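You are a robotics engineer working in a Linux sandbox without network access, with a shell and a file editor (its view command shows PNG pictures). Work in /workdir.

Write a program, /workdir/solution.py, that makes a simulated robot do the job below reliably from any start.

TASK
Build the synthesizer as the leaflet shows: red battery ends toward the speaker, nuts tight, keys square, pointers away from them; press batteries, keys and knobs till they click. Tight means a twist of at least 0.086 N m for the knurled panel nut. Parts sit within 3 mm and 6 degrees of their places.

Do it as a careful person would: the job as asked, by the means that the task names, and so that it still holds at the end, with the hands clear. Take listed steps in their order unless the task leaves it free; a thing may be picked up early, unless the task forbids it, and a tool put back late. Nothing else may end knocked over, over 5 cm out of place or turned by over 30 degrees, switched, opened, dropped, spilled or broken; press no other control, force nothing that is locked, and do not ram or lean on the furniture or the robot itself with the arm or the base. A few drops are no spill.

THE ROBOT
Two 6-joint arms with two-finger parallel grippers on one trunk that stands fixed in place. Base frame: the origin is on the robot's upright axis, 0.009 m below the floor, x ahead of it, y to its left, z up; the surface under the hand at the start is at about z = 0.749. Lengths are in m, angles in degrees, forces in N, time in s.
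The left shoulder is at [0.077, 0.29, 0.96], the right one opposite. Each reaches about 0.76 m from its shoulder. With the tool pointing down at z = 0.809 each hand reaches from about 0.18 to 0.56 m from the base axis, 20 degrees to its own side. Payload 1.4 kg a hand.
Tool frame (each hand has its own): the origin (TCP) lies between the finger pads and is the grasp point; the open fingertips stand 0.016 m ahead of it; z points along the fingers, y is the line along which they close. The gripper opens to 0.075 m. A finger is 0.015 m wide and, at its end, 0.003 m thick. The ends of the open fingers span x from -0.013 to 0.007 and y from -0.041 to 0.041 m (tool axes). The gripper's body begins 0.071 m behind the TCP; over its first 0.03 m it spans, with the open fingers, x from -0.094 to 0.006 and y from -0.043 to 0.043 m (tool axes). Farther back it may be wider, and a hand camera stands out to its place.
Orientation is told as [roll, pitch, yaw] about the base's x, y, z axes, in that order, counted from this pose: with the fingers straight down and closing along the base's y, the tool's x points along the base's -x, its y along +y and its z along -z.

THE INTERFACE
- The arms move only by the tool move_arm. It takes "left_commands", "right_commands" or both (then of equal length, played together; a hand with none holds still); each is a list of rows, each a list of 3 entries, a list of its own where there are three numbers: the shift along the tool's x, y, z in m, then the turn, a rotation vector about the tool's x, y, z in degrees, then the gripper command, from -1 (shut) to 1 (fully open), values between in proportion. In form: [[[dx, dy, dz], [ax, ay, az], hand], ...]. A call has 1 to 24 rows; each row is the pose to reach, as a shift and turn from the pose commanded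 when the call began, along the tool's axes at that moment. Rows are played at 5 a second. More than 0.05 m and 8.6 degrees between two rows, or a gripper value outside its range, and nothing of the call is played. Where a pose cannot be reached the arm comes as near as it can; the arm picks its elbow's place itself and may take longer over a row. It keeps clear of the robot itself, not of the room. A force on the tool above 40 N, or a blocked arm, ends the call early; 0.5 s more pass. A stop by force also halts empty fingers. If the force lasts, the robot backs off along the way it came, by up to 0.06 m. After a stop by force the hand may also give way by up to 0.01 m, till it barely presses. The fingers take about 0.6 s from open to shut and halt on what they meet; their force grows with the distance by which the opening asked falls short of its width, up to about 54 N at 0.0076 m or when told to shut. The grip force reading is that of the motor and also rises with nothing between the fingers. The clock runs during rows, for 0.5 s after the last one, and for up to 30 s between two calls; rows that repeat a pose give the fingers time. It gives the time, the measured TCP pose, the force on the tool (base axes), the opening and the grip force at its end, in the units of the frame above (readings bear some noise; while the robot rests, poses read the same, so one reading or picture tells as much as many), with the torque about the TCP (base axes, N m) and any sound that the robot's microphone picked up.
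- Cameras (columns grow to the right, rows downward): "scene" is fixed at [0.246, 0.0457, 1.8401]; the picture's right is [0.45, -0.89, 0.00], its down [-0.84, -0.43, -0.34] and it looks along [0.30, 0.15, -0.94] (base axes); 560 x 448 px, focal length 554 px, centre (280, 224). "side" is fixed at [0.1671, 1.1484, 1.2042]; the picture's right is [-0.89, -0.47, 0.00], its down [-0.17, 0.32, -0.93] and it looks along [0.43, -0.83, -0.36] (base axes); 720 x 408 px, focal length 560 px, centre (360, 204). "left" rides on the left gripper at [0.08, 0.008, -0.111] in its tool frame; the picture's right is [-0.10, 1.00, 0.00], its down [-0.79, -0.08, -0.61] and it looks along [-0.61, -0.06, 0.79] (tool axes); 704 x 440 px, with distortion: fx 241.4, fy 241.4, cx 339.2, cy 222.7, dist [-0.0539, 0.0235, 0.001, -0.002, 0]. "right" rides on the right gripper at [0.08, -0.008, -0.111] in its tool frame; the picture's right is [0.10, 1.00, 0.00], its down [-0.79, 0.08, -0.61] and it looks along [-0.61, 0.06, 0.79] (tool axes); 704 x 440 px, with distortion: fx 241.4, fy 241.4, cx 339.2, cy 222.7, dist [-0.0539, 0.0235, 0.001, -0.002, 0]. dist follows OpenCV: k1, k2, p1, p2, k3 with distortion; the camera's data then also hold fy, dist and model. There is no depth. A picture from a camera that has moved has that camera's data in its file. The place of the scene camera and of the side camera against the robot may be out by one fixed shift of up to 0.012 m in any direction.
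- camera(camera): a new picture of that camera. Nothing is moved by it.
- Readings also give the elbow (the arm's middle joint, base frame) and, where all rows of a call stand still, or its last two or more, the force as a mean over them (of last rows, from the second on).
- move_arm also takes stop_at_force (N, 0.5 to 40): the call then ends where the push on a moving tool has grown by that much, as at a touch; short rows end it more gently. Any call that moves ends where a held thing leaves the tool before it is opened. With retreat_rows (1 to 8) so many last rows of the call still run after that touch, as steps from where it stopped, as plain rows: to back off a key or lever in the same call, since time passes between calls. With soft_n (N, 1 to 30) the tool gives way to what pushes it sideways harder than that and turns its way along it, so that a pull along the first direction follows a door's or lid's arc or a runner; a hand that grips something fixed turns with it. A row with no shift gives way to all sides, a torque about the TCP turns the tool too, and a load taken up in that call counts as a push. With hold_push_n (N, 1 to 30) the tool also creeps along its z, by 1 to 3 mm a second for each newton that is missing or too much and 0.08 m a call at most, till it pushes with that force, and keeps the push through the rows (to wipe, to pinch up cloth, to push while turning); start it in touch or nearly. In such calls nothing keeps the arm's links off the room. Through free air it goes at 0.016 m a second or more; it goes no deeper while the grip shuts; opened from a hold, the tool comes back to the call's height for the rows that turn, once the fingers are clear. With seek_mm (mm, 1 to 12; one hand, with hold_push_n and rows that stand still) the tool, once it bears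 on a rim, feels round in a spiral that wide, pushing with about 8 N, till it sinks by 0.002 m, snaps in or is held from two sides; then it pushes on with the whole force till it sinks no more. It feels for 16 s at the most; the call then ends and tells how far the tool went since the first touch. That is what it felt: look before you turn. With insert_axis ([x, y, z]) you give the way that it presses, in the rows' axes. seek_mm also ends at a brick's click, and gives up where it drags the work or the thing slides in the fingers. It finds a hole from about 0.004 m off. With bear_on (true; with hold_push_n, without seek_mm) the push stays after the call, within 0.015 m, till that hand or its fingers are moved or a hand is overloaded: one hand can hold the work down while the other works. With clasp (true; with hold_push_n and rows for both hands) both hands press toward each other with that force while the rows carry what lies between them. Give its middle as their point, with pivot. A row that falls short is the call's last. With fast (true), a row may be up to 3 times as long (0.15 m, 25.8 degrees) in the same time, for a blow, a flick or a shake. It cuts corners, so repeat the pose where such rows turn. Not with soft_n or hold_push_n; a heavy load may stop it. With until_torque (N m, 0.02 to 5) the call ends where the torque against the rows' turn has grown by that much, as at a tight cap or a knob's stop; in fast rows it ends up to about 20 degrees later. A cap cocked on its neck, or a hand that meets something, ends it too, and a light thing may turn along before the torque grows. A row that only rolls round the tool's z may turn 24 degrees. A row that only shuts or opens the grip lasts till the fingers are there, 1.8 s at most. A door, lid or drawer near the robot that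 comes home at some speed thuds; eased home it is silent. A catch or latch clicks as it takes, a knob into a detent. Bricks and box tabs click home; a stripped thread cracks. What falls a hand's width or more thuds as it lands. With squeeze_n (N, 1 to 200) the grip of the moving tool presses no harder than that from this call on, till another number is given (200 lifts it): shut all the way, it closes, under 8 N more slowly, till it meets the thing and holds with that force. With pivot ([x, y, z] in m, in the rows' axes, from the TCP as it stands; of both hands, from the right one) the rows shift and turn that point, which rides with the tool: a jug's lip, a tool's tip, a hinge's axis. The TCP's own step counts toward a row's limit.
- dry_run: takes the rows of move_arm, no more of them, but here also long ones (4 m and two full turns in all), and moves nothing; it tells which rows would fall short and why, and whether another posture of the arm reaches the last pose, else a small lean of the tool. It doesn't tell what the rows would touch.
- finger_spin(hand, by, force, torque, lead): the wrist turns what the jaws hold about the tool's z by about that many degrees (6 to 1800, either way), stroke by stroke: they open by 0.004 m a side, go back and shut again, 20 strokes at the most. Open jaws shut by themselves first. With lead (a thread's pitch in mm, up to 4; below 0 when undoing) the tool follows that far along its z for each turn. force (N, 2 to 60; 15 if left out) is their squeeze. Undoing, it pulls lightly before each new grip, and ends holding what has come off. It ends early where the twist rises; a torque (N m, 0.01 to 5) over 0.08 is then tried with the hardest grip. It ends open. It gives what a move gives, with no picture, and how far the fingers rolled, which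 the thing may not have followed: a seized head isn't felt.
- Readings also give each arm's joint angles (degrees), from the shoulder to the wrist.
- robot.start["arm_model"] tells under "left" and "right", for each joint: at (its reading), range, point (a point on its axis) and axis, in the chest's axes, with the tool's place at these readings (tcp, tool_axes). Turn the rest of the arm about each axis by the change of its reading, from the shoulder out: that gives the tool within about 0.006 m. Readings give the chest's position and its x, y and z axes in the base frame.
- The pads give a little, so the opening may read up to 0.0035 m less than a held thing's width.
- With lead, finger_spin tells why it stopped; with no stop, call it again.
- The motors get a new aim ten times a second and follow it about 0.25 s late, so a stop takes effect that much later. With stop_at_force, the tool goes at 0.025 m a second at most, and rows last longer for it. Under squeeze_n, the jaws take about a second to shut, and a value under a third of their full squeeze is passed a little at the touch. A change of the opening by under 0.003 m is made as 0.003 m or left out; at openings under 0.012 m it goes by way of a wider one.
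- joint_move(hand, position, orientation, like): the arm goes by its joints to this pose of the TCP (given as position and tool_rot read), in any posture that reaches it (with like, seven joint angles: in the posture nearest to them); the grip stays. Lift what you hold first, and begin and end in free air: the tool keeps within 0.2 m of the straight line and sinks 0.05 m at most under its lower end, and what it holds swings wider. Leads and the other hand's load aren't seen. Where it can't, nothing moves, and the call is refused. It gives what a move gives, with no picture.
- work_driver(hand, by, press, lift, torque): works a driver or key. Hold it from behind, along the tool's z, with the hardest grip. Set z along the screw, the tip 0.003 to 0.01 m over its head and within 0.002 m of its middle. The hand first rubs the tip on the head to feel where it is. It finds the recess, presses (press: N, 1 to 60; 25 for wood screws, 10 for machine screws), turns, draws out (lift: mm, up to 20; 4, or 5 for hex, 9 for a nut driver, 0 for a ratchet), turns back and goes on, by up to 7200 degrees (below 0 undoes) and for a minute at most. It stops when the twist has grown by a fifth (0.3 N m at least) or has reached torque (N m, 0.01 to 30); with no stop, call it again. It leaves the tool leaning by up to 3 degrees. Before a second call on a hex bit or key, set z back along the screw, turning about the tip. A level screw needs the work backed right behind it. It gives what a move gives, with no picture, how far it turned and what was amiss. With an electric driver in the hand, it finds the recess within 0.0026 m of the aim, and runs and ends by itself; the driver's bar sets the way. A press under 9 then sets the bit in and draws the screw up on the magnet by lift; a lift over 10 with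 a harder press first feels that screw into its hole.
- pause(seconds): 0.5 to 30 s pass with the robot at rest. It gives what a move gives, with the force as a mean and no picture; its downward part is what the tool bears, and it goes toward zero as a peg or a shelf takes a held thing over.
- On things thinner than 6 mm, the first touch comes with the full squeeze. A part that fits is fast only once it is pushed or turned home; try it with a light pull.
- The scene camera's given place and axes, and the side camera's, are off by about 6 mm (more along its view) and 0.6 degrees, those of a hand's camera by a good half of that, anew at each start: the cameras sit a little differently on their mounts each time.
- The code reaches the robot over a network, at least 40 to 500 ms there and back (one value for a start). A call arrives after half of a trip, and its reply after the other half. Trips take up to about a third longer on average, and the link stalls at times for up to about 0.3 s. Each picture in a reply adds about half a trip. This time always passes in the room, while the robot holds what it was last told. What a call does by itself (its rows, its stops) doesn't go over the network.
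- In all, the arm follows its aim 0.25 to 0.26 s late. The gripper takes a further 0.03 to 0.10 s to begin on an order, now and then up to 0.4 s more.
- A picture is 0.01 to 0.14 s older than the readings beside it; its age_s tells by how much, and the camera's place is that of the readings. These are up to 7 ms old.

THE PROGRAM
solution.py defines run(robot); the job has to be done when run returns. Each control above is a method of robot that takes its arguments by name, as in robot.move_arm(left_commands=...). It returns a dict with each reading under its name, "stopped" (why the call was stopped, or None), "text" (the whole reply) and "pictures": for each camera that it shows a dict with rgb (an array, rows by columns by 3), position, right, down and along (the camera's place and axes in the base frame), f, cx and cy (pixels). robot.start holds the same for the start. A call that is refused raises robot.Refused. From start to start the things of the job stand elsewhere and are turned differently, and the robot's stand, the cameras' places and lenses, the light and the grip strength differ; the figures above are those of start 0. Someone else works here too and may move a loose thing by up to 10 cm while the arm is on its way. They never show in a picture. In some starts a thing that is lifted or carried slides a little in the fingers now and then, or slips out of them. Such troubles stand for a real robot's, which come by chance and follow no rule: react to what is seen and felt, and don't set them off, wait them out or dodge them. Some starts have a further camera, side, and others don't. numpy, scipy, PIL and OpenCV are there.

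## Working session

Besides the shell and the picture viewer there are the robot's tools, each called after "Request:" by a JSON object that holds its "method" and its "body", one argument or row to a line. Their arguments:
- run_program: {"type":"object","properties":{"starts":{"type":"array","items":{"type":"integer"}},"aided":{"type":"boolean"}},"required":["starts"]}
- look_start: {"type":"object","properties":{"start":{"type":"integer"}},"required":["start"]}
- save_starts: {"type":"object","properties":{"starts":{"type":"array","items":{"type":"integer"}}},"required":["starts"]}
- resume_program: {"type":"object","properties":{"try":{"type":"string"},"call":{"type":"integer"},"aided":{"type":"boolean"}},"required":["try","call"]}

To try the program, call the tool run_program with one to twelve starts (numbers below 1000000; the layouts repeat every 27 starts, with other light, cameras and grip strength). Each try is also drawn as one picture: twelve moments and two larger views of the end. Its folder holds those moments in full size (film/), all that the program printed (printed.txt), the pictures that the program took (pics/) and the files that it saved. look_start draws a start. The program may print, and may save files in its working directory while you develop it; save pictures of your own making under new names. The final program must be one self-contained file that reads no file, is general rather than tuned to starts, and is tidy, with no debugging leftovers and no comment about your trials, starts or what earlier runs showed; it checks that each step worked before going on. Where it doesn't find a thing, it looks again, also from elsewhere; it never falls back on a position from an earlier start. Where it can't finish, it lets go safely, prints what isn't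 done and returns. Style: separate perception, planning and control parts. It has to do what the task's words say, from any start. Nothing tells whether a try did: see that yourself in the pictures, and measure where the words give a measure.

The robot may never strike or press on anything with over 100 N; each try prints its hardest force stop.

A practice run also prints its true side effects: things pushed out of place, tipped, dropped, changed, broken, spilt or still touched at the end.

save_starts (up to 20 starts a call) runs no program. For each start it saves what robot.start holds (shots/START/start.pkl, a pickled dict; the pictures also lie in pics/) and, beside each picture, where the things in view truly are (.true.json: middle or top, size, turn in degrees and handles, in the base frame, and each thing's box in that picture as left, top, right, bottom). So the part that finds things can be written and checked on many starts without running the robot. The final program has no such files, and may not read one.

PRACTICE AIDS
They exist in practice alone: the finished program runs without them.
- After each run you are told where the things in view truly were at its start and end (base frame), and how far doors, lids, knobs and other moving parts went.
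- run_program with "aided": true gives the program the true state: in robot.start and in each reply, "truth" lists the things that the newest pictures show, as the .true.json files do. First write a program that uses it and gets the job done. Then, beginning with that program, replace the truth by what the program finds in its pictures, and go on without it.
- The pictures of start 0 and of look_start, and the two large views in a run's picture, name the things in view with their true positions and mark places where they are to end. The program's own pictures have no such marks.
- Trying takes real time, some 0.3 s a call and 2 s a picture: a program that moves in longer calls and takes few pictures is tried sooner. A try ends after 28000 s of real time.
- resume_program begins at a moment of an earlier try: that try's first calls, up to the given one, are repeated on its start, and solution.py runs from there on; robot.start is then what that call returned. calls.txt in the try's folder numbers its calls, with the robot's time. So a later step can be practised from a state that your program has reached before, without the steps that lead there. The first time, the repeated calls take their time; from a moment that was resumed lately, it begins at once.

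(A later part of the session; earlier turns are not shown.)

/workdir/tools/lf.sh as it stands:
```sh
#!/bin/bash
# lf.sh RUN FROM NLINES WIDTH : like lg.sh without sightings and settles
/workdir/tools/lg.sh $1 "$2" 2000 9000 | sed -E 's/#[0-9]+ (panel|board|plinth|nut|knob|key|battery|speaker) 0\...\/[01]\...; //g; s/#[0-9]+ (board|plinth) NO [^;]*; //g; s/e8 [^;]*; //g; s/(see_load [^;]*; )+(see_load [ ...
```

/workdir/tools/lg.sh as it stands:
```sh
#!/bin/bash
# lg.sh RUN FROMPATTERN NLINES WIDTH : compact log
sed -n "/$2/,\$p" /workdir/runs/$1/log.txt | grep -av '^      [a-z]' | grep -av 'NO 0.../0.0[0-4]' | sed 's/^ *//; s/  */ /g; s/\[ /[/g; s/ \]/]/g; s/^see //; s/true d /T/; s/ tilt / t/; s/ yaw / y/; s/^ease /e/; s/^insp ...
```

View /tmp/a.png

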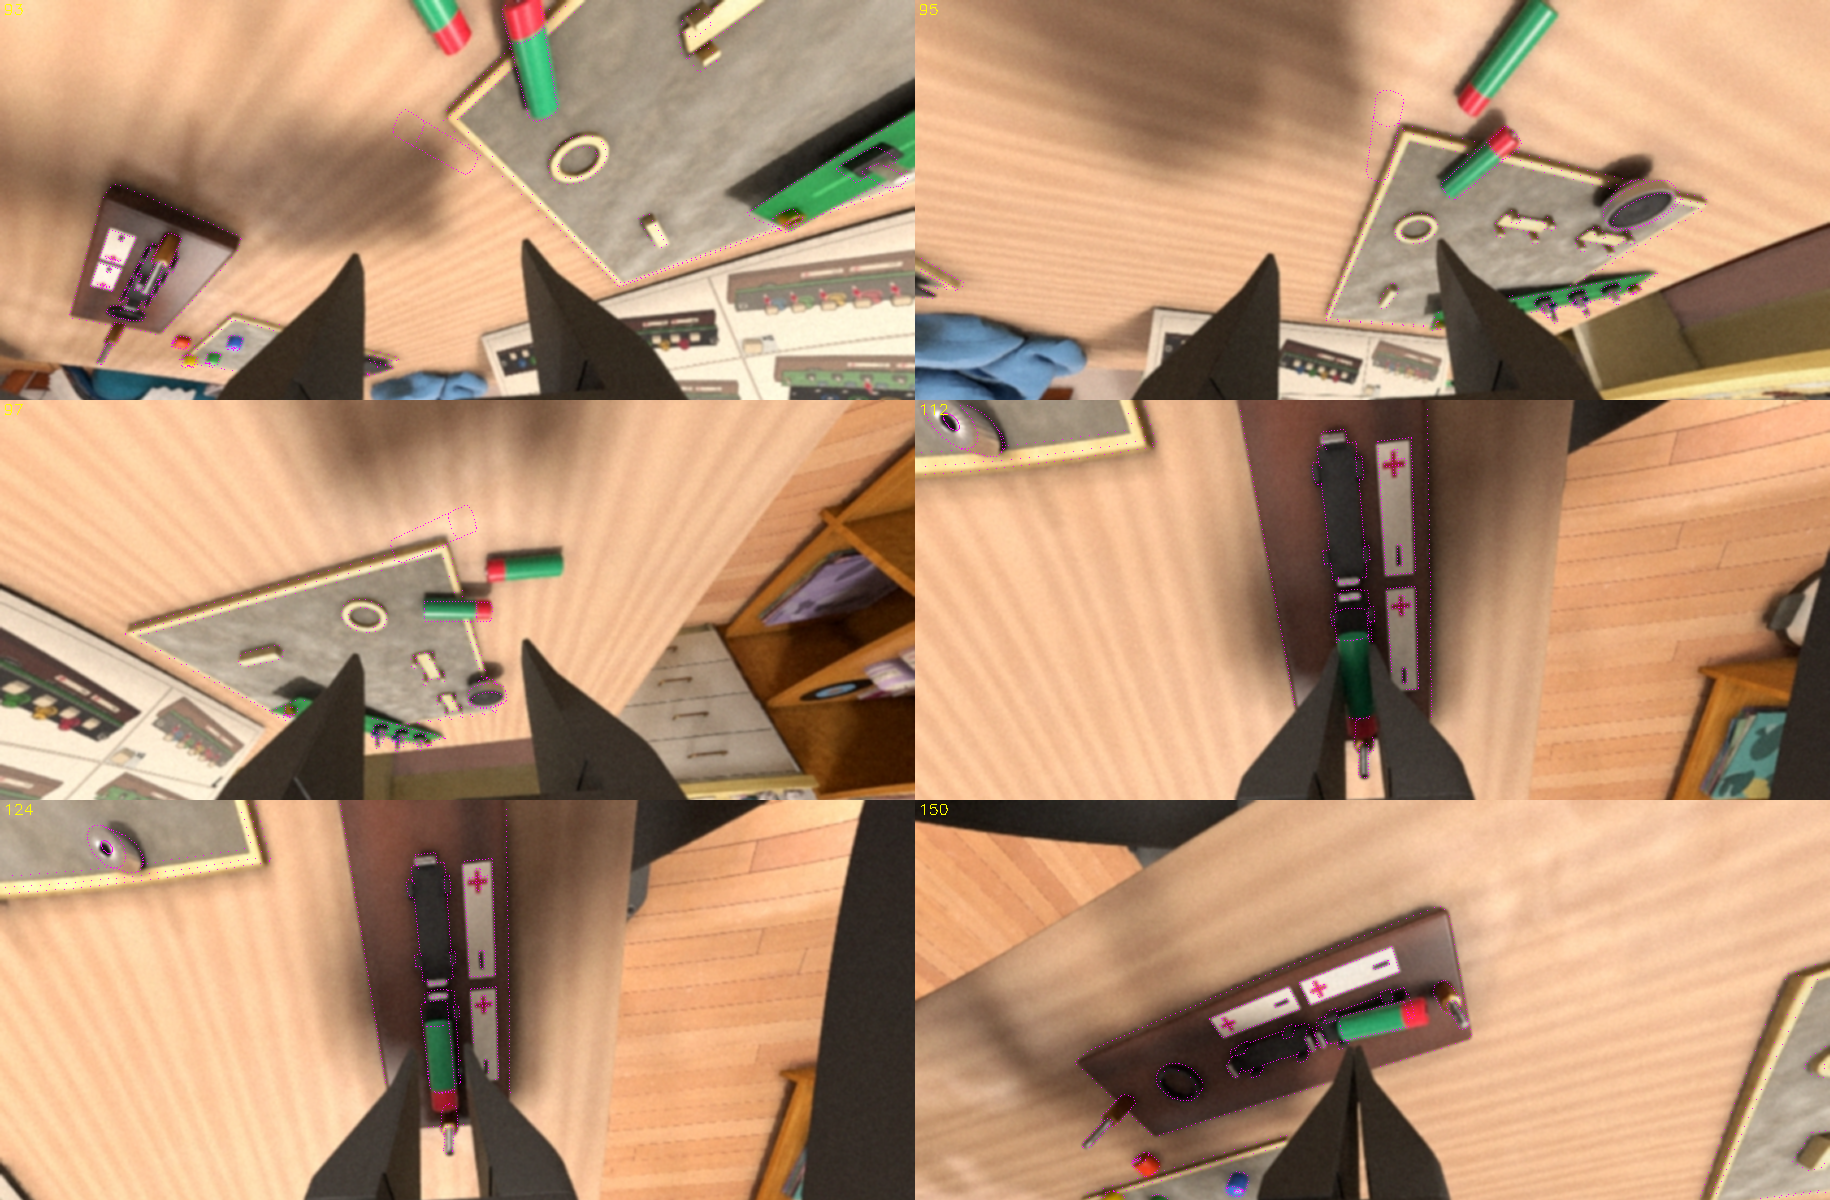

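```bash
cd /workdir && cat parts/c_track.py parts/d_scene.py
```

```text
# =============================================================================
# Perception 1: fitting a shape's edges to a picture
# =============================================================================

class Picture:
    """A camera's picture and its lens. Points are given in the camera's frame."""

    def __init__(self, data):
        self.smooth = cv2.GaussianBlur(data["rgb"].astype(np.float32), (0, 0), 0.7)
        self.size = np.array(self.smooth.shape[1::-1])
        self.focal, self.centre = data["f"], np.array([data["cx"], data["cy"]])
        self.distortion = np.array(data.get("dist", np.zeros(5)), float)
        axes = Rotation.from_matrix(np.transpose([data["right"], data["down"], data["along"]]))
        self.reported = pose(axes.as_matrix(), np.multiply(data["position"], 1000))
        self.covered = np.zeros(self.smooth.shape[:2], np.uint8)

    def project(self, points):
        x, y = np.moveaxis(points[..., :2] / np.maximum(points[..., 2:], 1), -1, 0)
        k1, k2, p1, p2, k3 = self.distortion
        r = np.minimum(x * x + y * y, 6)
        gain = 1 + r * (k1 + r * (k2 + r * k3)) + np.clip(2 * (p1 * y + p2 * x), -0.1, 0.1)
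        return np.stack([x * gain + p2 * r, y * gain + p1 * r], -1) * self.focal + self.centre

    def rays(self, pixels):
        flat = (np.reshape(pixels, (-1, 1, 2)) - self.centre) / self.focal
        return np.c_[cv2.undistortPoints(flat, np.eye(3), self.distortion)[:, 0], np.ones(len(flat))]

    def sample(self, pixels, image=None):
        """Colours at a two-dimensional array of pixel positions."""
        return cv2.remap(self.smooth if image is None else image, pixels.astype(np.float32), None,
                         cv2.INTER_LINEAR, borderMode=cv2.BORDER_REPLICATE)

    def log_blur(self, pixels):
        return cv2.GaussianBlur(cv2.log(self.smooth + 25), (0, 0), pixels)

    def shows(self, points):
        pixels = self.project(points)
        inside = (points[..., Z] > 20) & (pixels > 3).all(-1) & (pixels < self.size - 4).all(-1)
        column, row = pixels[inside].astype(int).T
        inside[inside] = self.covered[row, column] == 0
        return inside

    def cover(self, shape, view):
        """Marks where the camera's own gripper hides the view."""
        for solid in shape.solids:
            points = carry(view, solid.points)
            if points[:, Z].min() > 5:
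                between = (points[:, None] + points[None]).reshape(-1, 3) / 2
                cv2.fillConvexPoly(self.covered, cv2.convexHull(self.project(between).round().astype(np.int32)), 1)
        self.covered[int(0.7 * self.size[1]):] = 1
        self.covered = cv2.dilate(self.covered, np.ones((5, 5), np.uint8))


def trace(placed, rays):
    """Depth and colour that rays from the camera meet among (shape, view) pairs."""
    depth, colour = np.full(len(rays), np.inf), np.full((len(rays), 3), np.nan)
    directions = unit(rays)
    for shape, view in placed:
        middle = view[:3, 3]
        if (directions @ middle).max() ** 2 > middle @ middle - shape.radius ** 2:
            shape.cast(-middle @ view[:3, :3], rays @ view[:3, :3], depth, colour)
    return depth, colour


class Outline:
    """Points on those edges of a shape that a picture should show, view being its pose in the camera."""
    FEWEST = 8

    def __init__(self, picture, shape, view, others, spacing):
        self.picture = picture
        first, second = (shape.sides @ inv(view)[:, 3] > 0).T
        shown = (first != second) | (first & second & shape.sharp)
        edges = shape.edges[shown]
        ends = np.clip(picture.project(carry(view, edges)), -300, 1000)
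        counts = norm(ends[:, 0] - ends[:, 1], axis=1) * shape.weights[shown] / spacing
        run = np.r_[0, np.cumsum(counts)]
        marks = np.arange(0.5, run[-1])
        index = np.searchsorted(run, marks) - 1
        along = edges[index, 1] - edges[index, 0]
        self.points = edges[index, 0] + along * ((marks - run[index]) / counts[index])[:, None]
        self.along, self.contrast = unit(along), np.zeros_like(along)
        self.keep(picture.shows(carry(view, self.points)))
        if len(self.points):
            self.drop_hidden(view, [(shape, view)] + others)
        self.share = len(self.points) / max(len(marks), 1)
        self.usable = len(self.points) >= self.FEWEST

    def keep(self, which):
        self.points, self.along, self.contrast = self.points[which], self.along[which], self.contrast[which]

    def drop_hidden(self, view, placed):
        """Also notes which way the colour should change across each edge, where that is known."""
        pixels, normals = self.in_picture(view)
        beside = self.picture.rays([pixels - 0.8 * normals, pixels + 0.8 * normals])
        depth, colour = trace(placed, np.vstack([carry(view, self.points), beside]))
        _, before, after = np.split(colour, 3)
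        dark_before, dark_after = (side[:, 0] == COLOURS["rubber"][0] for side in (before, after))
        change = np.nan_to_num(after - before)
        hue = change - 0.8 * change.mean(1, keepdims=True)
        on_felt = (before[:, :1] == COLOURS["felt"][0]) | (after[:, :1] == COLOURS["felt"][0])
        change = np.where((norm(hue, axis=1, keepdims=True) > 55) | on_felt, hue, change)
        change += 200.0 * (dark_before * 1 - dark_after)[:, None]
        self.contrast = unit(change) * (norm(change, axis=1, keepdims=True) > 50)
        self.keep((depth[:len(pixels)] > 0.997) & ~(dark_before & dark_after))

    def in_picture(self, view):
        pixels, ahead = self.picture.project(carry(view, [self.points, self.points + 0.1 * self.along]))
        return pixels, unit(ahead - pixels)[:, ::-1] * [1, -1]

    def motion(self, view, directions):
        """How far each point moves along a direction in the picture, for each part of a twist."""
        points = carry(view, self.points)
        pull = np.c_[directions, -(directions * points[:, :2]).sum(1) / points[:, Z]]
        pull = pull * self.picture.focal / points[:, 2:] @ view[:3, :3]
        return np.c_[pull, np.cross(self.points, pull)]

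    def match(self, view, span):
        """The likeliest edge within span pixels of each point: its place, normal, strength and darker side."""
        pixels, normals = self.in_picture(view)
        steps = np.arange(-span - 1.5, span + 1.6, 0.5)
        line = pixels[:, None] + normals[:, None] * steps[:, None]
        profile = sum(self.picture.sample(line + normals[:, None, ::-1] * [k, -k]) for k in (-1, 0, 1)) / 3
        change = profile[:, 2:] - profile[:, :-2]
        slope = norm(change, axis=2)
        middle, steps = slope[:, 1:-1], steps[2:-2]
        peak = (middle >= slope[:, 2:]) & (middle > slope[:, :-2]) & (middle > 4)
        # In shadow the brightness may change the wrong way, but the hue still changes as it should.
        hue = (profile - profile.mean(2, keepdims=True)) / (profile.mean(2, keepdims=True) + 25)
        in_colour, in_hue = (np.einsum("ijk,ik->ij", a, self.contrast) for a in (change[:, 1:-1], hue[:, 3:-1] - hue[:, 1:-3]))
        peak &= (in_colour >= 0.3 * middle * self.contrast.any(1)[:, None]) | (in_hue > 0.03)
        relative = (middle / (profile[:, 2:-2].mean(2) + 25)) ** 2
        strength = peak * relative / (relative + 0.01)
        best = (strength * np.exp(-0.85 * (steps / span) ** 2)).argmax(1)
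        rows = np.arange(len(best))
        low, top, high = (slope[rows, best + k] for k in range(3))
        offset = steps[best] + 0.25 * np.clip((low - high) / np.minimum(low - 2 * top + high, -1e-6), -1, 1)
        darker = np.tanh((profile[rows, best] - profile[rows, best + 4]).mean(1) / 40)
        return pixels + normals * offset[:, None], normals, strength[rows, best], darker


def likeness(picture, shape, view, others):
    """The share of a shape's visible area that has about the hue it should have."""
    grid = np.mgrid[-1:1:13j, -1:1:13j, :1].reshape(3, -1).T
    rays = view[:3, 3] + 0.8 * shape.radius * grid
    depth, colour = trace([(shape, view)], rays)
    shown = (depth < trace(others, rays)[0]) & picture.shows(rays)
    if not shown.any():
        return 0
    seen, wanted = np.log([picture.sample(picture.project(rays[None, shown]))[0] + 25, np.nan_to_num(colour[shown]) + 25])
    seen, wanted = seen - seen.mean(1, keepdims=True), wanted - wanted.mean(1, keepdims=True)
    along = (seen * unit(wanted)).sum(1)
    return np.where(norm(wanted, axis=1) < 0.2, norm(seen, axis=1) < 0.3,
                    (along > 0.85 * norm(seen, axis=1)) & (along > 0.3 * norm(wanted, axis=1))).mean()


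Fit = namedtuple("Fit", "score view share information pull")
USUAL_SPILL, SPILL_DOUBT = 0.2, 0.3


def refine(picture, shape, others, expected, spread, view):
    """Moves a view till the shape's edges lie on the picture's, held to the expected view by its spread.

    Light spills over edges toward their darker side; by how many pixels is fitted along with the view.
    """
    spacing = np.clip(shape.radius * picture.focal / norm(view[:3, 3]) / 12, 1.2, 3)
    stiffness, spill = block_diag(inv(spread + doubt(0.3, 0.1)), SPILL_DOUBT ** -2), USUAL_SPILL
    for spans in ((3.5, 2.5), (2, 2)):
        outline = Outline(picture, shape, view, others, spacing)
        if not outline.usable:
            return Fit(0, view, 0, None, None)
        trust = 12 / (1 + len(outline.points) / 40)
        for span in spans:
            found, normals, strength, darker = outline.match(view, span)
            motion = np.c_[outline.motion(view, normals), darker]
            for _ in range(3):
                miss = ((found - picture.project(carry(view, outline.points))) * normals).sum(1) - spill * darker
                weighted = motion.T * trust * strength / (1 + (miss / (0.4 * span)) ** 2) ** 2
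                information, pull = weighted @ motion, weighted @ miss
                strayed = np.r_[twist_between(expected, view), spill - USUAL_SPILL]
                step = np.linalg.solve(information + stiffness, pull - stiffness @ strayed)
                view, spill = moved(view, step[:6]), spill + step[6]
    pull -= information @ step
    information -= np.outer(information[6], information[6]) / (information + stiffness)[6, 6]
    return Fit((strength * np.exp(-0.8 * miss ** 2)).mean(), view, outline.share, information[:6, :6], pull[:6])


def likely_views(picture, shape, others, expected, spread):
    """A coarse-to-fine random search for the few views, within the spread, that lie best on edges."""
    outline = Outline(picture, shape, expected, others, 2)
    if not outline.usable:
        return [expected]
    random = np.random.default_rng(len(outline.points))
    outline.keep(random.permutation(len(outline.points))[:160])
    pixels, normals = (a.astype(np.float32) for a in outline.in_picture(expected))
    root = np.linalg.cholesky(spread + doubt(0.1, 0.01))
    motion = np.stack([outline.motion(expected, normals * 0 + axis) for axis in np.eye(2)], 1).reshape(-1, 6) @ root
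    metric = motion.T @ motion / len(pixels)
    reach = np.sqrt(np.trace(metric))
    if reach < 1.5:
        return [expected]
    guesses = np.vstack([np.zeros(6), 1.3 * random.normal(size=(int(min(100 * reach, 1500)), 6))])
    known, contrast = outline.contrast.any(1), outline.contrast.astype(np.float32)
    for blur in np.repeat([b for b in (3.5, 2.4, 1.6) if b < reach / 4] + [1.0], 2):
        image = picture.log_blur(blur)
        places = pixels + (guesses @ motion.T).astype(np.float32).reshape(len(guesses), -1, 2)
        across = normals * np.float32(blur)
        change = picture.sample(places + across, image) - picture.sample(places - across, image)
        slope = np.where(known, np.einsum("ijk,jk->ij", change, contrast).clip(0),
                         np.sqrt(np.einsum("ijk,ijk->ij", change, change)))
        merit = (slope / (slope + 0.25)).mean(1) - 0.001 * (guesses ** 2).sum(1)
        best = guesses[np.argsort(-merit)[:int(np.clip(2 * reach, 8, 30))]]
        jitter = np.linalg.cholesky(inv(2 * np.eye(6) + 0.75 * metric / blur ** 2))
        guesses = np.vstack([best, np.repeat(best, 20, 0) + random.normal(size=(20 * len(best), 6)) @ jitter.T])
    distinct = []
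    for guess in best:
        if all((guess - other) @ metric @ (guess - other) > 6 for other in distinct):
            distinct.append(guess)
    return [moved(expected, root @ guess) for guess in distinct[:3]]


def locate(picture, shape, others, expected, spread):
    fits = [refine(picture, shape, others, expected, spread, view)
            for view in likely_views(picture, shape, others, expected, spread)]
    return max(fits, key=lambda fit: fit.score)


# =============================================================================
# Perception 2: one Kalman filter over the arms' errors and all poses
# =============================================================================

class Belief:
    """The joint covariance of members that each own some slots and can be corrected."""

    def __init__(self):
        self.covariance = np.zeros((0, 0))
        self.members = []

    def enrol(self, member, covariance):
        size = len(self.covariance)
        self.covariance = np.pad(self.covariance, (0, len(covariance)))
        self.covariance[size:, size:] = covariance
        self.members.append(member)
        return slice(size, size + len(covariance))

    def fade(self, slots, memory, noise):
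        """Keeps that share of the errors in these slots and adds fresh ones."""
        self.covariance[slots] *= np.reshape(memory, (-1, 1))
        self.covariance[:, slots] *= memory
        self.covariance[slots, slots] += noise

    def expect(self, camera, body):
        """A body's view in a camera, how it depends on the slots, and its spread."""
        place = body.pose
        sensitivity = adjoint(inv(place)) @ (body.sensitivity() - camera.sensitivity())
        return inv(camera.pose) @ place, sensitivity, sensitivity @ self.covariance @ sensitivity.T

    def surprise(self, camera, body, fit):
        """By how many standard deviations a fit differs from what was expected."""
        view, _, spread = self.expect(camera, body)
        spread = spread + doubt(0.7, 0.35)
        push = np.linalg.solve(np.eye(6) + fit.information @ spread,
                               fit.information @ twist_between(view, fit.view) + fit.pull)
        return np.sqrt(push @ spread @ push)

    def fuse(self, camera, body, fit):
        total = np.zeros(len(self.covariance))
        for _ in range(3):
            view, sensitivity, spread = self.expect(camera, body)
            gain = self.covariance @ sensitivity.T @ inv(np.eye(6) + fit.information @ spread)
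            step = gain @ (fit.information @ (sensitivity @ total - twist_between(fit.view, view)) + fit.pull) - total
            for member in self.members:
                member.correct(step[member.slots])
            total += step
            if abs(step).max() < 1:
                break
        shrunk = self.covariance - gain @ fit.information @ (sensitivity @ self.covariance)
        self.covariance = (shrunk + shrunk.T) / 2


class Body:
    """A thing with a pose in its parent, which is an arm, another body or None."""

    def __init__(self, belief, name, shape=None):
        self.belief, self.name, self.shape = belief, name, shape
        self.kind = name.split()[-1]
        self.parent, self.local = None, np.eye(4)
        self.slots = belief.enrol(self, np.zeros((6, 6)))

    def put(self, parent, local, spread):
        self.parent, self.local = parent, local
        self.belief.fade(self.slots, 0, spread)
        return self

    def loosen(self, spread):
        self.belief.fade(self.slots, 1, spread)

    def correct(self, step):
        if step.any():
            self.local = moved(self.local, step)

    @property
    def pose(self):
        return self.local if self.parent is None else self.parent.pose @ self.local

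    def sensitivity(self):
        result = np.zeros((6, len(self.belief.covariance))) if self.parent is None else self.parent.sensitivity()
        result[:, self.slots] = adjoint(self.pose)
        return result


class ArmModel:
    """Where a tool truly is, reckoned from the left shoulder: the arm sits askew, its joints are off their readings."""
    MOUNT_PITCH = -0.9
    MOUNT_DOUBT = {"left": (0, (0.3, 0.5, 0)), "right": ((9, 6, 6), (0.3, 0.5, 0.5))}
    OFFSET_DOUBT = (0.3, 0.4, 0.5, 2.2, 2, 2.5)
    SAG = np.array([0, 0.06, 0.05, 0.2, 0, 0])
    PLAY = np.array([0, 0, 0, 0.11, 0.17, 0])
    WANDER = np.array([0.15, 0.08, 0.08, 0.15, 0.2, 0.15])

    def __init__(self, belief, side):
        self.belief, self.side = belief, side
        self.mount = Body(belief, "mount").put(None, shift(*SHOULDERS[side]) @ turn(Y, self.MOUNT_PITCH),
                                               doubt(*self.MOUNT_DOUBT[side]))
        self.errors = np.zeros((2, 6))
        self.slots = belief.enrol(self, np.diag(np.r_[self.OFFSET_DOUBT, self.WANDER] ** 2))
        self.reading, self.opening = np.zeros(6), 0.0
        self.sag = self.frames = None
        self.read(self.reading, self.opening)

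    def read(self, joints, opening):
        """New readings. The more the joints have moved, the less is known of their wander."""
        travel = abs(joints - self.reading)
        memory = np.exp(-travel - travel.max() / 10)
        self.belief.fade(slice(self.slots.stop - 6, self.slots.stop), memory,
                         np.diag((1 - memory ** 2) * self.WANDER ** 2))
        self.errors[1] *= memory
        self.reading, self.opening, self.sag = joints, opening, self.sag_at(joints)
        self.correct(np.zeros(12))

    def sag_at(self, joints):
        torques = gravity_torques(joint_frames(self.side, joints))
        return self.SAG * torques + self.PLAY * np.tanh(torques / 0.05)

    def correct(self, step):
        self.errors += step.reshape(2, 6)
        self.frames = joint_frames(self.side, self.reading + self.errors.sum(0) + self.sag)

    @property
    def askew(self):
        return self.mount.pose @ shift(*-SHOULDERS[self.side])

    @property
    def pose(self):
        return self.askew @ self.frames[-1]

    def sensitivity(self):
        result = self.mount.sensitivity()
        result[:, self.slots] = np.tile(np.radians(joint_twists(self.askew @ self.frames)), 2)
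        return result

    def reading_for(self, tool):
        """The joint readings at which the tool truly has this pose; roughly, for a stack of poses."""
        joints = solve_joints(self.side, inv(self.askew) @ tool) - self.errors.sum(0)
        return joints - (self.sag_at(joints) if joints.ndim == 1 else self.sag)
def read_tool(reply, side):
    """The tool's pose as the motors read it."""
    rotation = Rotation.from_euler("xyz", reply[side + "_tool_rot"], degrees=True).as_matrix()
    return pose(rotation, np.multiply(reply[side + "_position"], 1000)) @ FINGERS_DOWN


Shot = namedtuple("Shot", "side picture joints opening")
View = namedtuple("View", "picture camera")
FAINTLY_SEEN, CLEARLY_SEEN = 0.28, 0.42


class Scene:
    """All that is known about the arms, their cameras and the things on the table."""
    TABLE_HEIGHT = 743

    def __init__(self, start):
        self.belief = belief = Belief()
        self.arms = {side: ArmModel(belief, side) for side in SHOULDERS}
        self.mounts, self.cameras, self.fingers = {}, {}, {}
        self.table = Body(belief, "table").put(None, shift(z=self.TABLE_HEIGHT), doubt((0, 0, 10), 0))
        self.trays = [Body(belief, side + " tray", tray_shape(side)) for side in SHOULDERS]
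        self.plinth = Body(belief, "plinth", plinth_shape())
        self.batteries = [Body(belief, "battery", battery_shape()) for _ in HOLDERS]
        self.speaker = Body(belief, "speaker", speaker_shape())
        self.board = Body(belief, "circuit board", board_shape())
        self.panel = Body(belief, "front panel", panel_shape())
        self.nuts = [Body(belief, "nut", nut_shape()) for _ in STUDS]
        self.knobs = [Body(belief, colour + " knob", knob_shape(colour)) for colour in KNOB_PLACES]
        self.keys = [Body(belief, "key", key_shape()) for _ in KEY_PLACES]
        self.parts = [self.plinth, *self.batteries, self.speaker, self.board, self.panel,
                      *self.nuts, *self.knobs, *self.keys]
        self.readings = start
        self.catch_up()
        for side, arm in self.arms.items():
            self.mounts[side] = inv(read_tool(start, side)) @ Picture(start["pictures"][side]).reported
            self.cameras[side] = Body(belief, "camera").put(arm, self.mounts[side], doubt((2, 2, 4), 0.25))
            self.fingers[side] = Body(belief, "fingers").put(arm, np.eye(4), doubt(0.3, 0.1))

    def catch_up(self):
        """Sets the arms' models to the latest readings."""
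        for side, arm in self.arms.items():
            arm.read(solve_joints(side, read_tool(self.readings, side)), 1000 * self.readings[side + "_opening"])

    def shot(self, side, data):
        picture = Picture(data)
        joints = solve_joints(side, picture.reported @ inv(self.mounts[side]))
        return Shot(side, picture, joints, self.arms[side].opening)

    def recall(self, shot):
        """Sets the arm's model to the moment of a shot; gives the picture with the camera's pose."""
        self.arms[shot.side].read(shot.joints, shot.opening)
        return View(shot.picture, self.cameras[shot.side].pose)

    def mask_gripper(self, shot):
        shot.picture.covered[:] = 0
        shot.picture.cover(finger_shape(round(shot.opening)), inv(self.cameras[shot.side].local))

    def known(self, without=None):
        """The things whose place is known, save one and what it carries."""
        return [body for body in self.trays + self.parts if body.parent and without not in (body, body.parent)]

    def layers(self):
        """The plinth and the long parts on it, topmost first."""
        return [body for body in (self.panel, self.board) if body.parent is self.plinth] + [self.plinth]

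    def floor(self, points, without=None):
        """The height of the table, or of the long things on it, at each point."""
        points = np.c_[points[:, :2], np.full(len(points), self.table.pose[Z, 3])]
        above = points.mean(0) + 1e5 * UP
        placed = [(body.shape, shift(*-above) @ body.pose) for body in self.known(without) if body.kind in LONG_KINDS]
        depth, _ = trace(placed, points - above)
        return points[:, Z] + 1e5 * (1 - np.minimum(depth, 1))

    def gaps(self, points, most, without=None):
        """How far each point lies from the nearest known thing, up to most."""
        result = np.minimum(points[:, Z] - self.table.pose[Z, 3], most)
        for body in self.known(without):
            near = np.flatnonzero(in_bounds(points, carry(body.pose, body.shape.points), most))
            result[near] = np.minimum(result[near], body.shape.distance(carry(inv(body.pose), points[near]), most))
        return result

    def occupied(self, points, radius):
        """Whether a known small part lies that near to each point, or just under it."""
        middles = [body.pose[:3, 3] for body in self.known() if body.kind not in LONG_KINDS]
        offsets = np.reshape(middles, (-1, 3)) - points[..., None, :]
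        return ((norm(offsets[..., :2], axis=-1) < radius) & (abs(offsets[..., Z]) < 22)).any(-1)

    def placed(self, camera, without):
        """The shapes around, with their views in a camera."""
        return [(body.shape, inv(camera) @ body.pose) for body in self.known() if body is not without]

    def measure(self, shot, body):
        """Fits a body to a shot; a fit far from what was expected scores less."""
        camera = self.cameras[shot.side]
        expected, _, spread = self.belief.expect(camera, body)
        fit = locate(shot.picture, body.shape, self.placed(camera.pose, body), expected, spread)
        return fit._replace(score=fit.score and fit.score / (1 + (self.belief.surprise(camera, body, fit) / 7) ** 4))

    def track(self, shot, body, least=CLEARLY_SEEN, share=0.0, leeway=None):
        """Corrects all estimates by a body's edges in a shot; gives the fit, or None if it isn't seen there.

        The leeway is how far the body may have moved; that is granted only where it fits clearly better.
        """
        fit = self.measure(shot, body)
        if leeway is not None:
            movable = self.plinth if body in self.layers() else body
            movable.loosen(leeway)
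            elsewhere = self.measure(shot, body)
            if elsewhere.score > max(fit.score + 0.1, CLEARLY_SEEN) and elsewhere.share > max(0.7 * fit.share, share, 0.15):
                fit = elsewhere
            else:
                movable.loosen(-leeway)
        if fit.score < least or fit.share < share:
            return None
        self.belief.fuse(self.cameras[shot.side], body, fit)
        return fit

    def track_fingers(self, shot):
        """Finds how the camera sits on its hand from the fingers' outline."""
        self.fingers[shot.side].shape = finger_shape(shot.opening)
        return self.track(shot, self.fingers[shot.side], 0.6)
```

```bash
cd /workdir && bash tools/lf.sh 026_start80 'inspect key' 70 420
```

```text
> inspect key #670; sight key 0 0.80@593,1,t0 0.21@665,-1,t0; in table [592.7 0.5 14.4] [6.8 0.2 -0.][T[0.7 1.5 4.3] y0.8 t0]; 
> pick key Move(4.7 left w18 t40 x-8 relay to [400. 300. 760.] -60) #676; grip 17.2 ; 
> lay key Move(4.7 left w18 t40 x-8 relay to [400. 300. 760.] -60) #687; L False [0.9 0. 0.1 0. 0.5 0.]; e5 [-0.4 0.1 0.7] ; 
> inspect key #692; sight key 0 0.76@395,296,t0 0.07@391,75,t90; in table [395.2 296.4 6.] [31.7 0.2 -0.1][T[-2.8 2.4 4.1] y90.7 t0]; 
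> pick key Move(0.3 left w18 t0 x0 final to [331. 110. 817.] -14) #698; grip 17.2 ; 
> fit key Move(0.3 left w18 t0 x0 final to [331. 110. 817.] -14) #705; L True [-1.2 0.1 -0.1 -0.2 5.1 0.2]; e2 [0.4 -0.6 10.7] o0; rub [-0.9 0. -3.2]; e2 [0. -0.4 3.8] o0; # 720 ['heard: snap']; press snapped True; fit True ; sits True [0.4 -0.1 -1.6 0.4 0.1 89.7] [T[-1.3 1.3 2.7] y89.7 t0]; True; 
> inspect key #724; sight key 0 0.77@558,-39,t0 0.25@428,21,t77; in table [558.3 -38.8 14.5] [76.4 0.2 0.1][T[-0.7 1.2 4.5] y-179.6 t0]; 
> pick key Move(3.7 right w18 t30 x0 relay to [448. -132. 769.] 150) #730; grip 17.2 ; 
> lay key Move(3.7 right w18 t30 x0 relay to [448. -132. 769.] 150) #740; # 741 the held thing left the tool; the commanded pose is now the []; 
!! lay Setback stopped in row 17 (right hand): the held thing left the tool; the commanded pose is now the measured one #741; 
> inspect key #744; sight key 0 0.76@432,-180,t180 0.25@376,-161,t89; in table [432. -179.9 14.3] [-13.6 -0.1 -179.8][T[0. 0.1 4.3] y-0.6 t180]; 
> pick key Move(15.4 right w18 t130 x0 relay to [448. -132. 769.] 180) #752; grip 17.2 ; 
> lay key Move(15.4 right w18 t130 x0 relay to [448. -132. 769.] 180) #760; L True [-0.8 -0.4 -0.2 -0.4 4.4 -0.5]; e5 [1. 0.2 2.1] ; 
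> inspect key #766; sight key 0 0.63@449,-131,t90; in table [448.7 -130.6 17.1] [-26.1 89.7 64.5][T[-0.3 -0.6 4.2] y153.9 t90]; 
> pick key Move(4.5 right w18 t50 x-9 relay to [448. -132. 769.] 60) #772; grip 17.2 ; 
> lay key Move(4.5 right w18 t50 x-9 relay to [448. -132. 769.] 60) #781; L True [-0.5 0.2 0.2 1. 4.6 -2.1]; e5 [0.8 -0.8 1.4] ; 
> inspect key #787; sight key 0 0.83@449,-134,t180 -0.10@416,-134,t0; in table [448.9 -133.7 14.3] [58.3 0.2 180.][T[-0.1 0.3 4.4] y90.3 t180]; 
> pick key Move(15.3 right w18 t130 x-9 relay to [448. -132. 769.] 90) #793; grip 17.2 ; 
> lay key Move(15.3 right w18 t130 x-9 relay to [448. -132. 769.] 90) #802; L True [-0.5 -0.3 -0.6 -0.2 5.3 -0.4]; e5 [1. 0.4 1.8] ; 
> inspect key #808; sight key 0 0.61@449,-131,t90 -0.07@550,-177,t0; in table [449. -131. 17.2] [-54.9 89.6 36.1][T[-1. -0. 4.3] y125.1 t90]; 
> pick key Move(4.5 right w18 t50 x-9 relay to [448. -132. 769.] 60) #814; grip 17.2 ; 
> lay key Move(4.5 right w18 t50 x-9 relay to [448. -132. 769.] 60) #822; L True [-0.1 0.2 -1.2 0.7 4.4 -1.4]; e5 [-0.1 1. 1.2] ; 
> inspect key #828; sight key 0 0.83@446,-133,t180 0.53@445,-134,t0; in table [446.1 -132.5 14.3] [59.7 0.2 -180.][T[-0.9 0.5 4.5] y89.7 t180]; 
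> pick key Move(15.3 right w18 t130 x-9 relay to [448. -132. 769.] 90) #834; grip 17.2 ; 
> lay key Move(15.3 right w18 t130 x-9 relay to [448. -132. 769.] 90) #843; L True [-0.5 0.1 -0.3 0.1 2.1 0.2]; e5 [0.9 -0.6 0.9] ; 
> inspect key #849; sight key 0 0.63@449,-132,t90 0.13@375,-143,t0; in table [448.9 -132.2 17.3] [-54.4 89.7 36.3][T[-1.1 -0.2 4.4] y125.6 t90]; 
> pick key Move(4.5 right w18 t50 x-9 relay to [448. -132. 769.] 60) #855; grip 17.2 ; 
> lay key Move(4.5 right w18 t50 x-9 relay to [448. -132. 769.] 60) #865; L True [-1.4 0.1 -0.3 0.5 4.3 -1.]; e5 [1.8 -0. 1.4] ; 
> inspect key #871; sight key 0 0.85@451,-131,t180 0.25@447,-137,t0; in table [451.1 -130.6 14.2] [59.7 0.1 -180.][T[0.1 0.4 4.3] y90.7 t180]; 
> pick key Move(15.5 right w18 t130 x-9 relay to [448. -132. 769.] 90) #877; grip 17.2 ; 
> lay key Move(15.5 right w18 t130 x-9 relay to [448. -132. 769.] 90) #886; L True [0.4 -0.4 -1.7 -0.4 4.8 -0.6]; e5 [1. -0. 1.9] ; 
!! install Lost the key can't be brought home #892; 
!! SKIPPED key; 
> inspect key #892; sight key 0 0.86@548,-87,t0 0.03@527,-153,t90; in table [547.7 -87. 14.6] [-13.2 0.2 -0.3][T[-0.3 1. 4.7] y90.8 t0]; 
> pick key Move(3.3 right w18 t20 x-4 relay to [508. -108. 769.] 30) #898; #903 key NO 0.33/1.00; grip 17.2 ; 
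> lay key Move(3.3 right w18 t20 x-4 relay to [508. -108. 769.] 30) #906; L True [-2. 0.2 -0.3 0.3 3.6 0.1]; e5 [2.5 0.7 1.5] ; 
> inspect key #911; sight key 0 0.84@513,-105,t0 0.07@517,-119,t90; in table [513.3 -105. 14.2] [31.9 0.3 0.][T[0.3 1. 4.3] y90.9 t0]; 
> pick key Move(0.6 right w18 t0 x0 final to [311. 32. 817.] -104) #917; grip 17.2 ; 
> fit key Move(0.6 right w18 t0 x0 final to [311. 32. 817.] -104) #926; L True [-2.1 0.5 0.3 0.5 4.8 -0.8]; e2 [0.9 0.2 3.8] o0; # 932 ['heard: snap']; press snapped True; fit True ; sits True [0.4 0.3 -2.1 0.7 0.3 -0.] [T[-0.7 0.2 2.2] y89.9 t0]; True; 
> inspect key #936; sight key 0 0.83@542,-174,t0 0.21@613,-225,t0; in table [542.4 -173.6 14.4] [66.6 0.1 -0.][T[1.4 1.4 4.5] y-179.4 t0]; 
> pick key Move(1.2 right w18 t10 x0 final to [302. -5. 817.] 166) #942; grip 17.2 ; 
> fit key Move(1.2 right w18 t10 x0 final to [302. -5. 817.] 166) #950; L False [-1.6 0.3 0.9 0.1 4.1 0.2]; e2 [-0. -0.1 3.1] o0; # 962 ['heard: snap']; press snapped True; fit True ; sits True [0. -0.6 -1.4 1. -2.2 -89.3] [T[-1. 1. 2.9] y-179.4 t0]; True; 
> inspect key #966; sight key 0 0.71@523,-224,t29 0.18@503,-216,t90; in table [523.3 -223.5 9.3] [-13.6 0.7 29.3][T[1.3 1.5 3.3] y90.4 t31]; 
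> pick key Move(2.8 right w18 t10 x0 relay to [460. -60. 769.] -150) #972; grip 17.2 ; 
> lay key Move(2.8 right w18 t10 x0 relay to [460. -60. 769.] -150) #982; L True [-1.7 0.1 -1.1 0.1 -2.1 -0.3]; e5 [-1.2 -1.3 1.] ; 
> inspect key #988; sight key 0 0.86@454,-62,t0 0.34@450,-65,t0; in table [454.2 -61.7 14.2] [32.2 0.2 -0.][T[-0.8 1.3 4.2] y-89.8 t0]; 
> pick key Move(0.4 right w18 t0 x0 final to [291. -45. 817.] 76) #994; grip 17.2 ; 
> fit key Move(0.4 right w18 t0 x0 final to [291. -45. 817.] 76) #1002; L True [-1.6 0.4 0.3 0.1 5. 0.1]; e2 [0.6 1.8 10.4] o0; rub [0.3 -1.6 -1.9]; rub [0.2 -1.5 -2.8]; e2 [-0.2 0.4 3.4] o0; # 1013 ['heard: snap']; press snapped True; fit True ; sits True [0.7 -0.5 -1.8 0.1 1.2 -179.6] [T[-0.1 -1. 2.5] y-90.5 t0]; True; 
> amiss #1017; sits True [0. -0.2 0.6 1.4 1.7 1.1] [T[-2.2 2.1 4.4] y83.9 t0]; True; sits True [1.1 -0.9 1.7 -0.1 -1.3 1.5] [T[-1.7 2.7 4.4] y-0.1 t0]; True; sits True [0.7 -0.5 1.3 0.9 -0.4 1.6] [T[-1.2 2.1 4.4] y-0.1 t0]; True; sits True [0.4 -0.1 -1.3 1.5 -2.1 0.1] [T[-2. 1.6 4.4] y-0.1 t0]; False; sits True [0.6 -0.3 -1.1 0.8 -0.7 -0.2] [T[-1.5 2. 4.4] y89.9 t0]; True; sits True [1.1 -0.4 -1.7 0.4 -0.8 0.9] [T[-1
> inspect key #1028; sight key 0 0.60@449,-131,t90 0.16@404,-175,t63; in table [449. -130.8 17.3] [-42.6 89.9 48.2][T[-1. 0.2 4.4] y138.4 t90]; 
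> pick key Move(4.5 right w18 t50 x-9 relay to [448. -132. 769.] 60) #1035; grip 17.2 ; 
> lay key Move(4.5 right w18 t50 x-9 relay to [448. -132. 769.] 60) #1044; L True [-1.4 0.1 -0.5 0.4 4.2 -0.8]; # 1048 the force on the tool passed its limit at 40 N (the readings []; 
> inspect key #1050; sight key 0 0.85@447,-136,t180; in table [447.2 -135.9 14.3] [61.1 0.2 -179.9][T[-0.8 1.1 4.5] y90.1 t180]; 
> pick key Move(15.3 right w18 t130 x-9 relay to [448. -132. 769.] 90) #1058; grip 17.2 ; 
> lay key Move(15.3 right w18 t130 x-9 relay to [448. -132. 769.] 90) #1066; L True [0.4 -0.3 -0.7 -0.1 5. -0.9]; e5 [-0.9 0.3 1.5] ; 
> inspect key #1072; sight key 0 0.60@447,-132,t90 0.17@605,-224,t90; in table [446.8 -132.5 17.1] [-74.1 89.7 18.][T[-1.2 -0.5 4.3] y107.9 t90]; 
> pick key Move(4.5 right w18 t50 x-9 relay to [448. -132. 769.] 60) #1078; grip 17.2 ; 
> lay key Move(4.5 right w18 t50 x-9 relay to [448. -132. 769.] 60) #1088; L True [-0.8 0.1 -0.2 0.3 4.2 -0.5]; e5 [0.4 -0.4 1.] ; 
> inspect key #1094; sight key 0 0.82@448,-132,t180 0.27@378,-163,t0; in table [448.4 -131.9 14.3] [-30.2 0.1 179.8]; 
> pick key Move(15.3 right w18 t130 x0 relay to [448. -132. 769.] 180) #1100; grip 17.2 ; 
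> lay key Move(15.3 right w18 t130 x0 relay to [448. -132. 769.] 180) #1109; L True [2.8 -0.6 -4.2 -0.8 3.3 -1.7]; e5 [1.5 1.9 5.] ; 
> inspect key #1115; sight key 0 0.62@449,-130,t90 0.25@402,-174,t62; in table [449.1 -129.7 17.2] [-41.7 89.8 48.3][T[-0.9 -0.7 4.3] y138.3 t90]; 
> pick key Move(4.5 right w18 t50 x-9 relay to [460. -132. 769.] 60) #1121; grip 17.2 ; 
> lay key Move(4.5 right w18 t50 x-9 relay to [460. -132. 769.] 60) #1131; L True [0.4 0.2 -0.1 0.7 4.5 -1.3]; e5 [-0.4 0.5 0.9] ; 
> inspect key #1137; sight key 0 0.84@459,-134,t180; in table [459.4 -133.9 14.2] [-30. -0. -180.]; 
> pick key Move(15.4 right w18 t130 x0 relay to [448. -132. 769.] 180) #1143; grip 17.2 ; 
> lay key Move(15.4 right w18 t130 x0 relay to [448. -132. 769.] 180) #1152; L True [-0.2 -0.2 -0.4 -0. 5.7 -0.4]; e5 [1.1 0.5 2.] ; 
> inspect key #1158; sight key 0 0.61@449,-131,t90; in table [448.9 -130.7 17.1] [-66.1 89.8 25.2][T[-1.1 0.3 4.3] y114.9 t90]; 
> pick key Move(4.5 right w18 t50 x-9 relay to [460. -132. 769.] 60) #1164; grip 17.2 ; 
```

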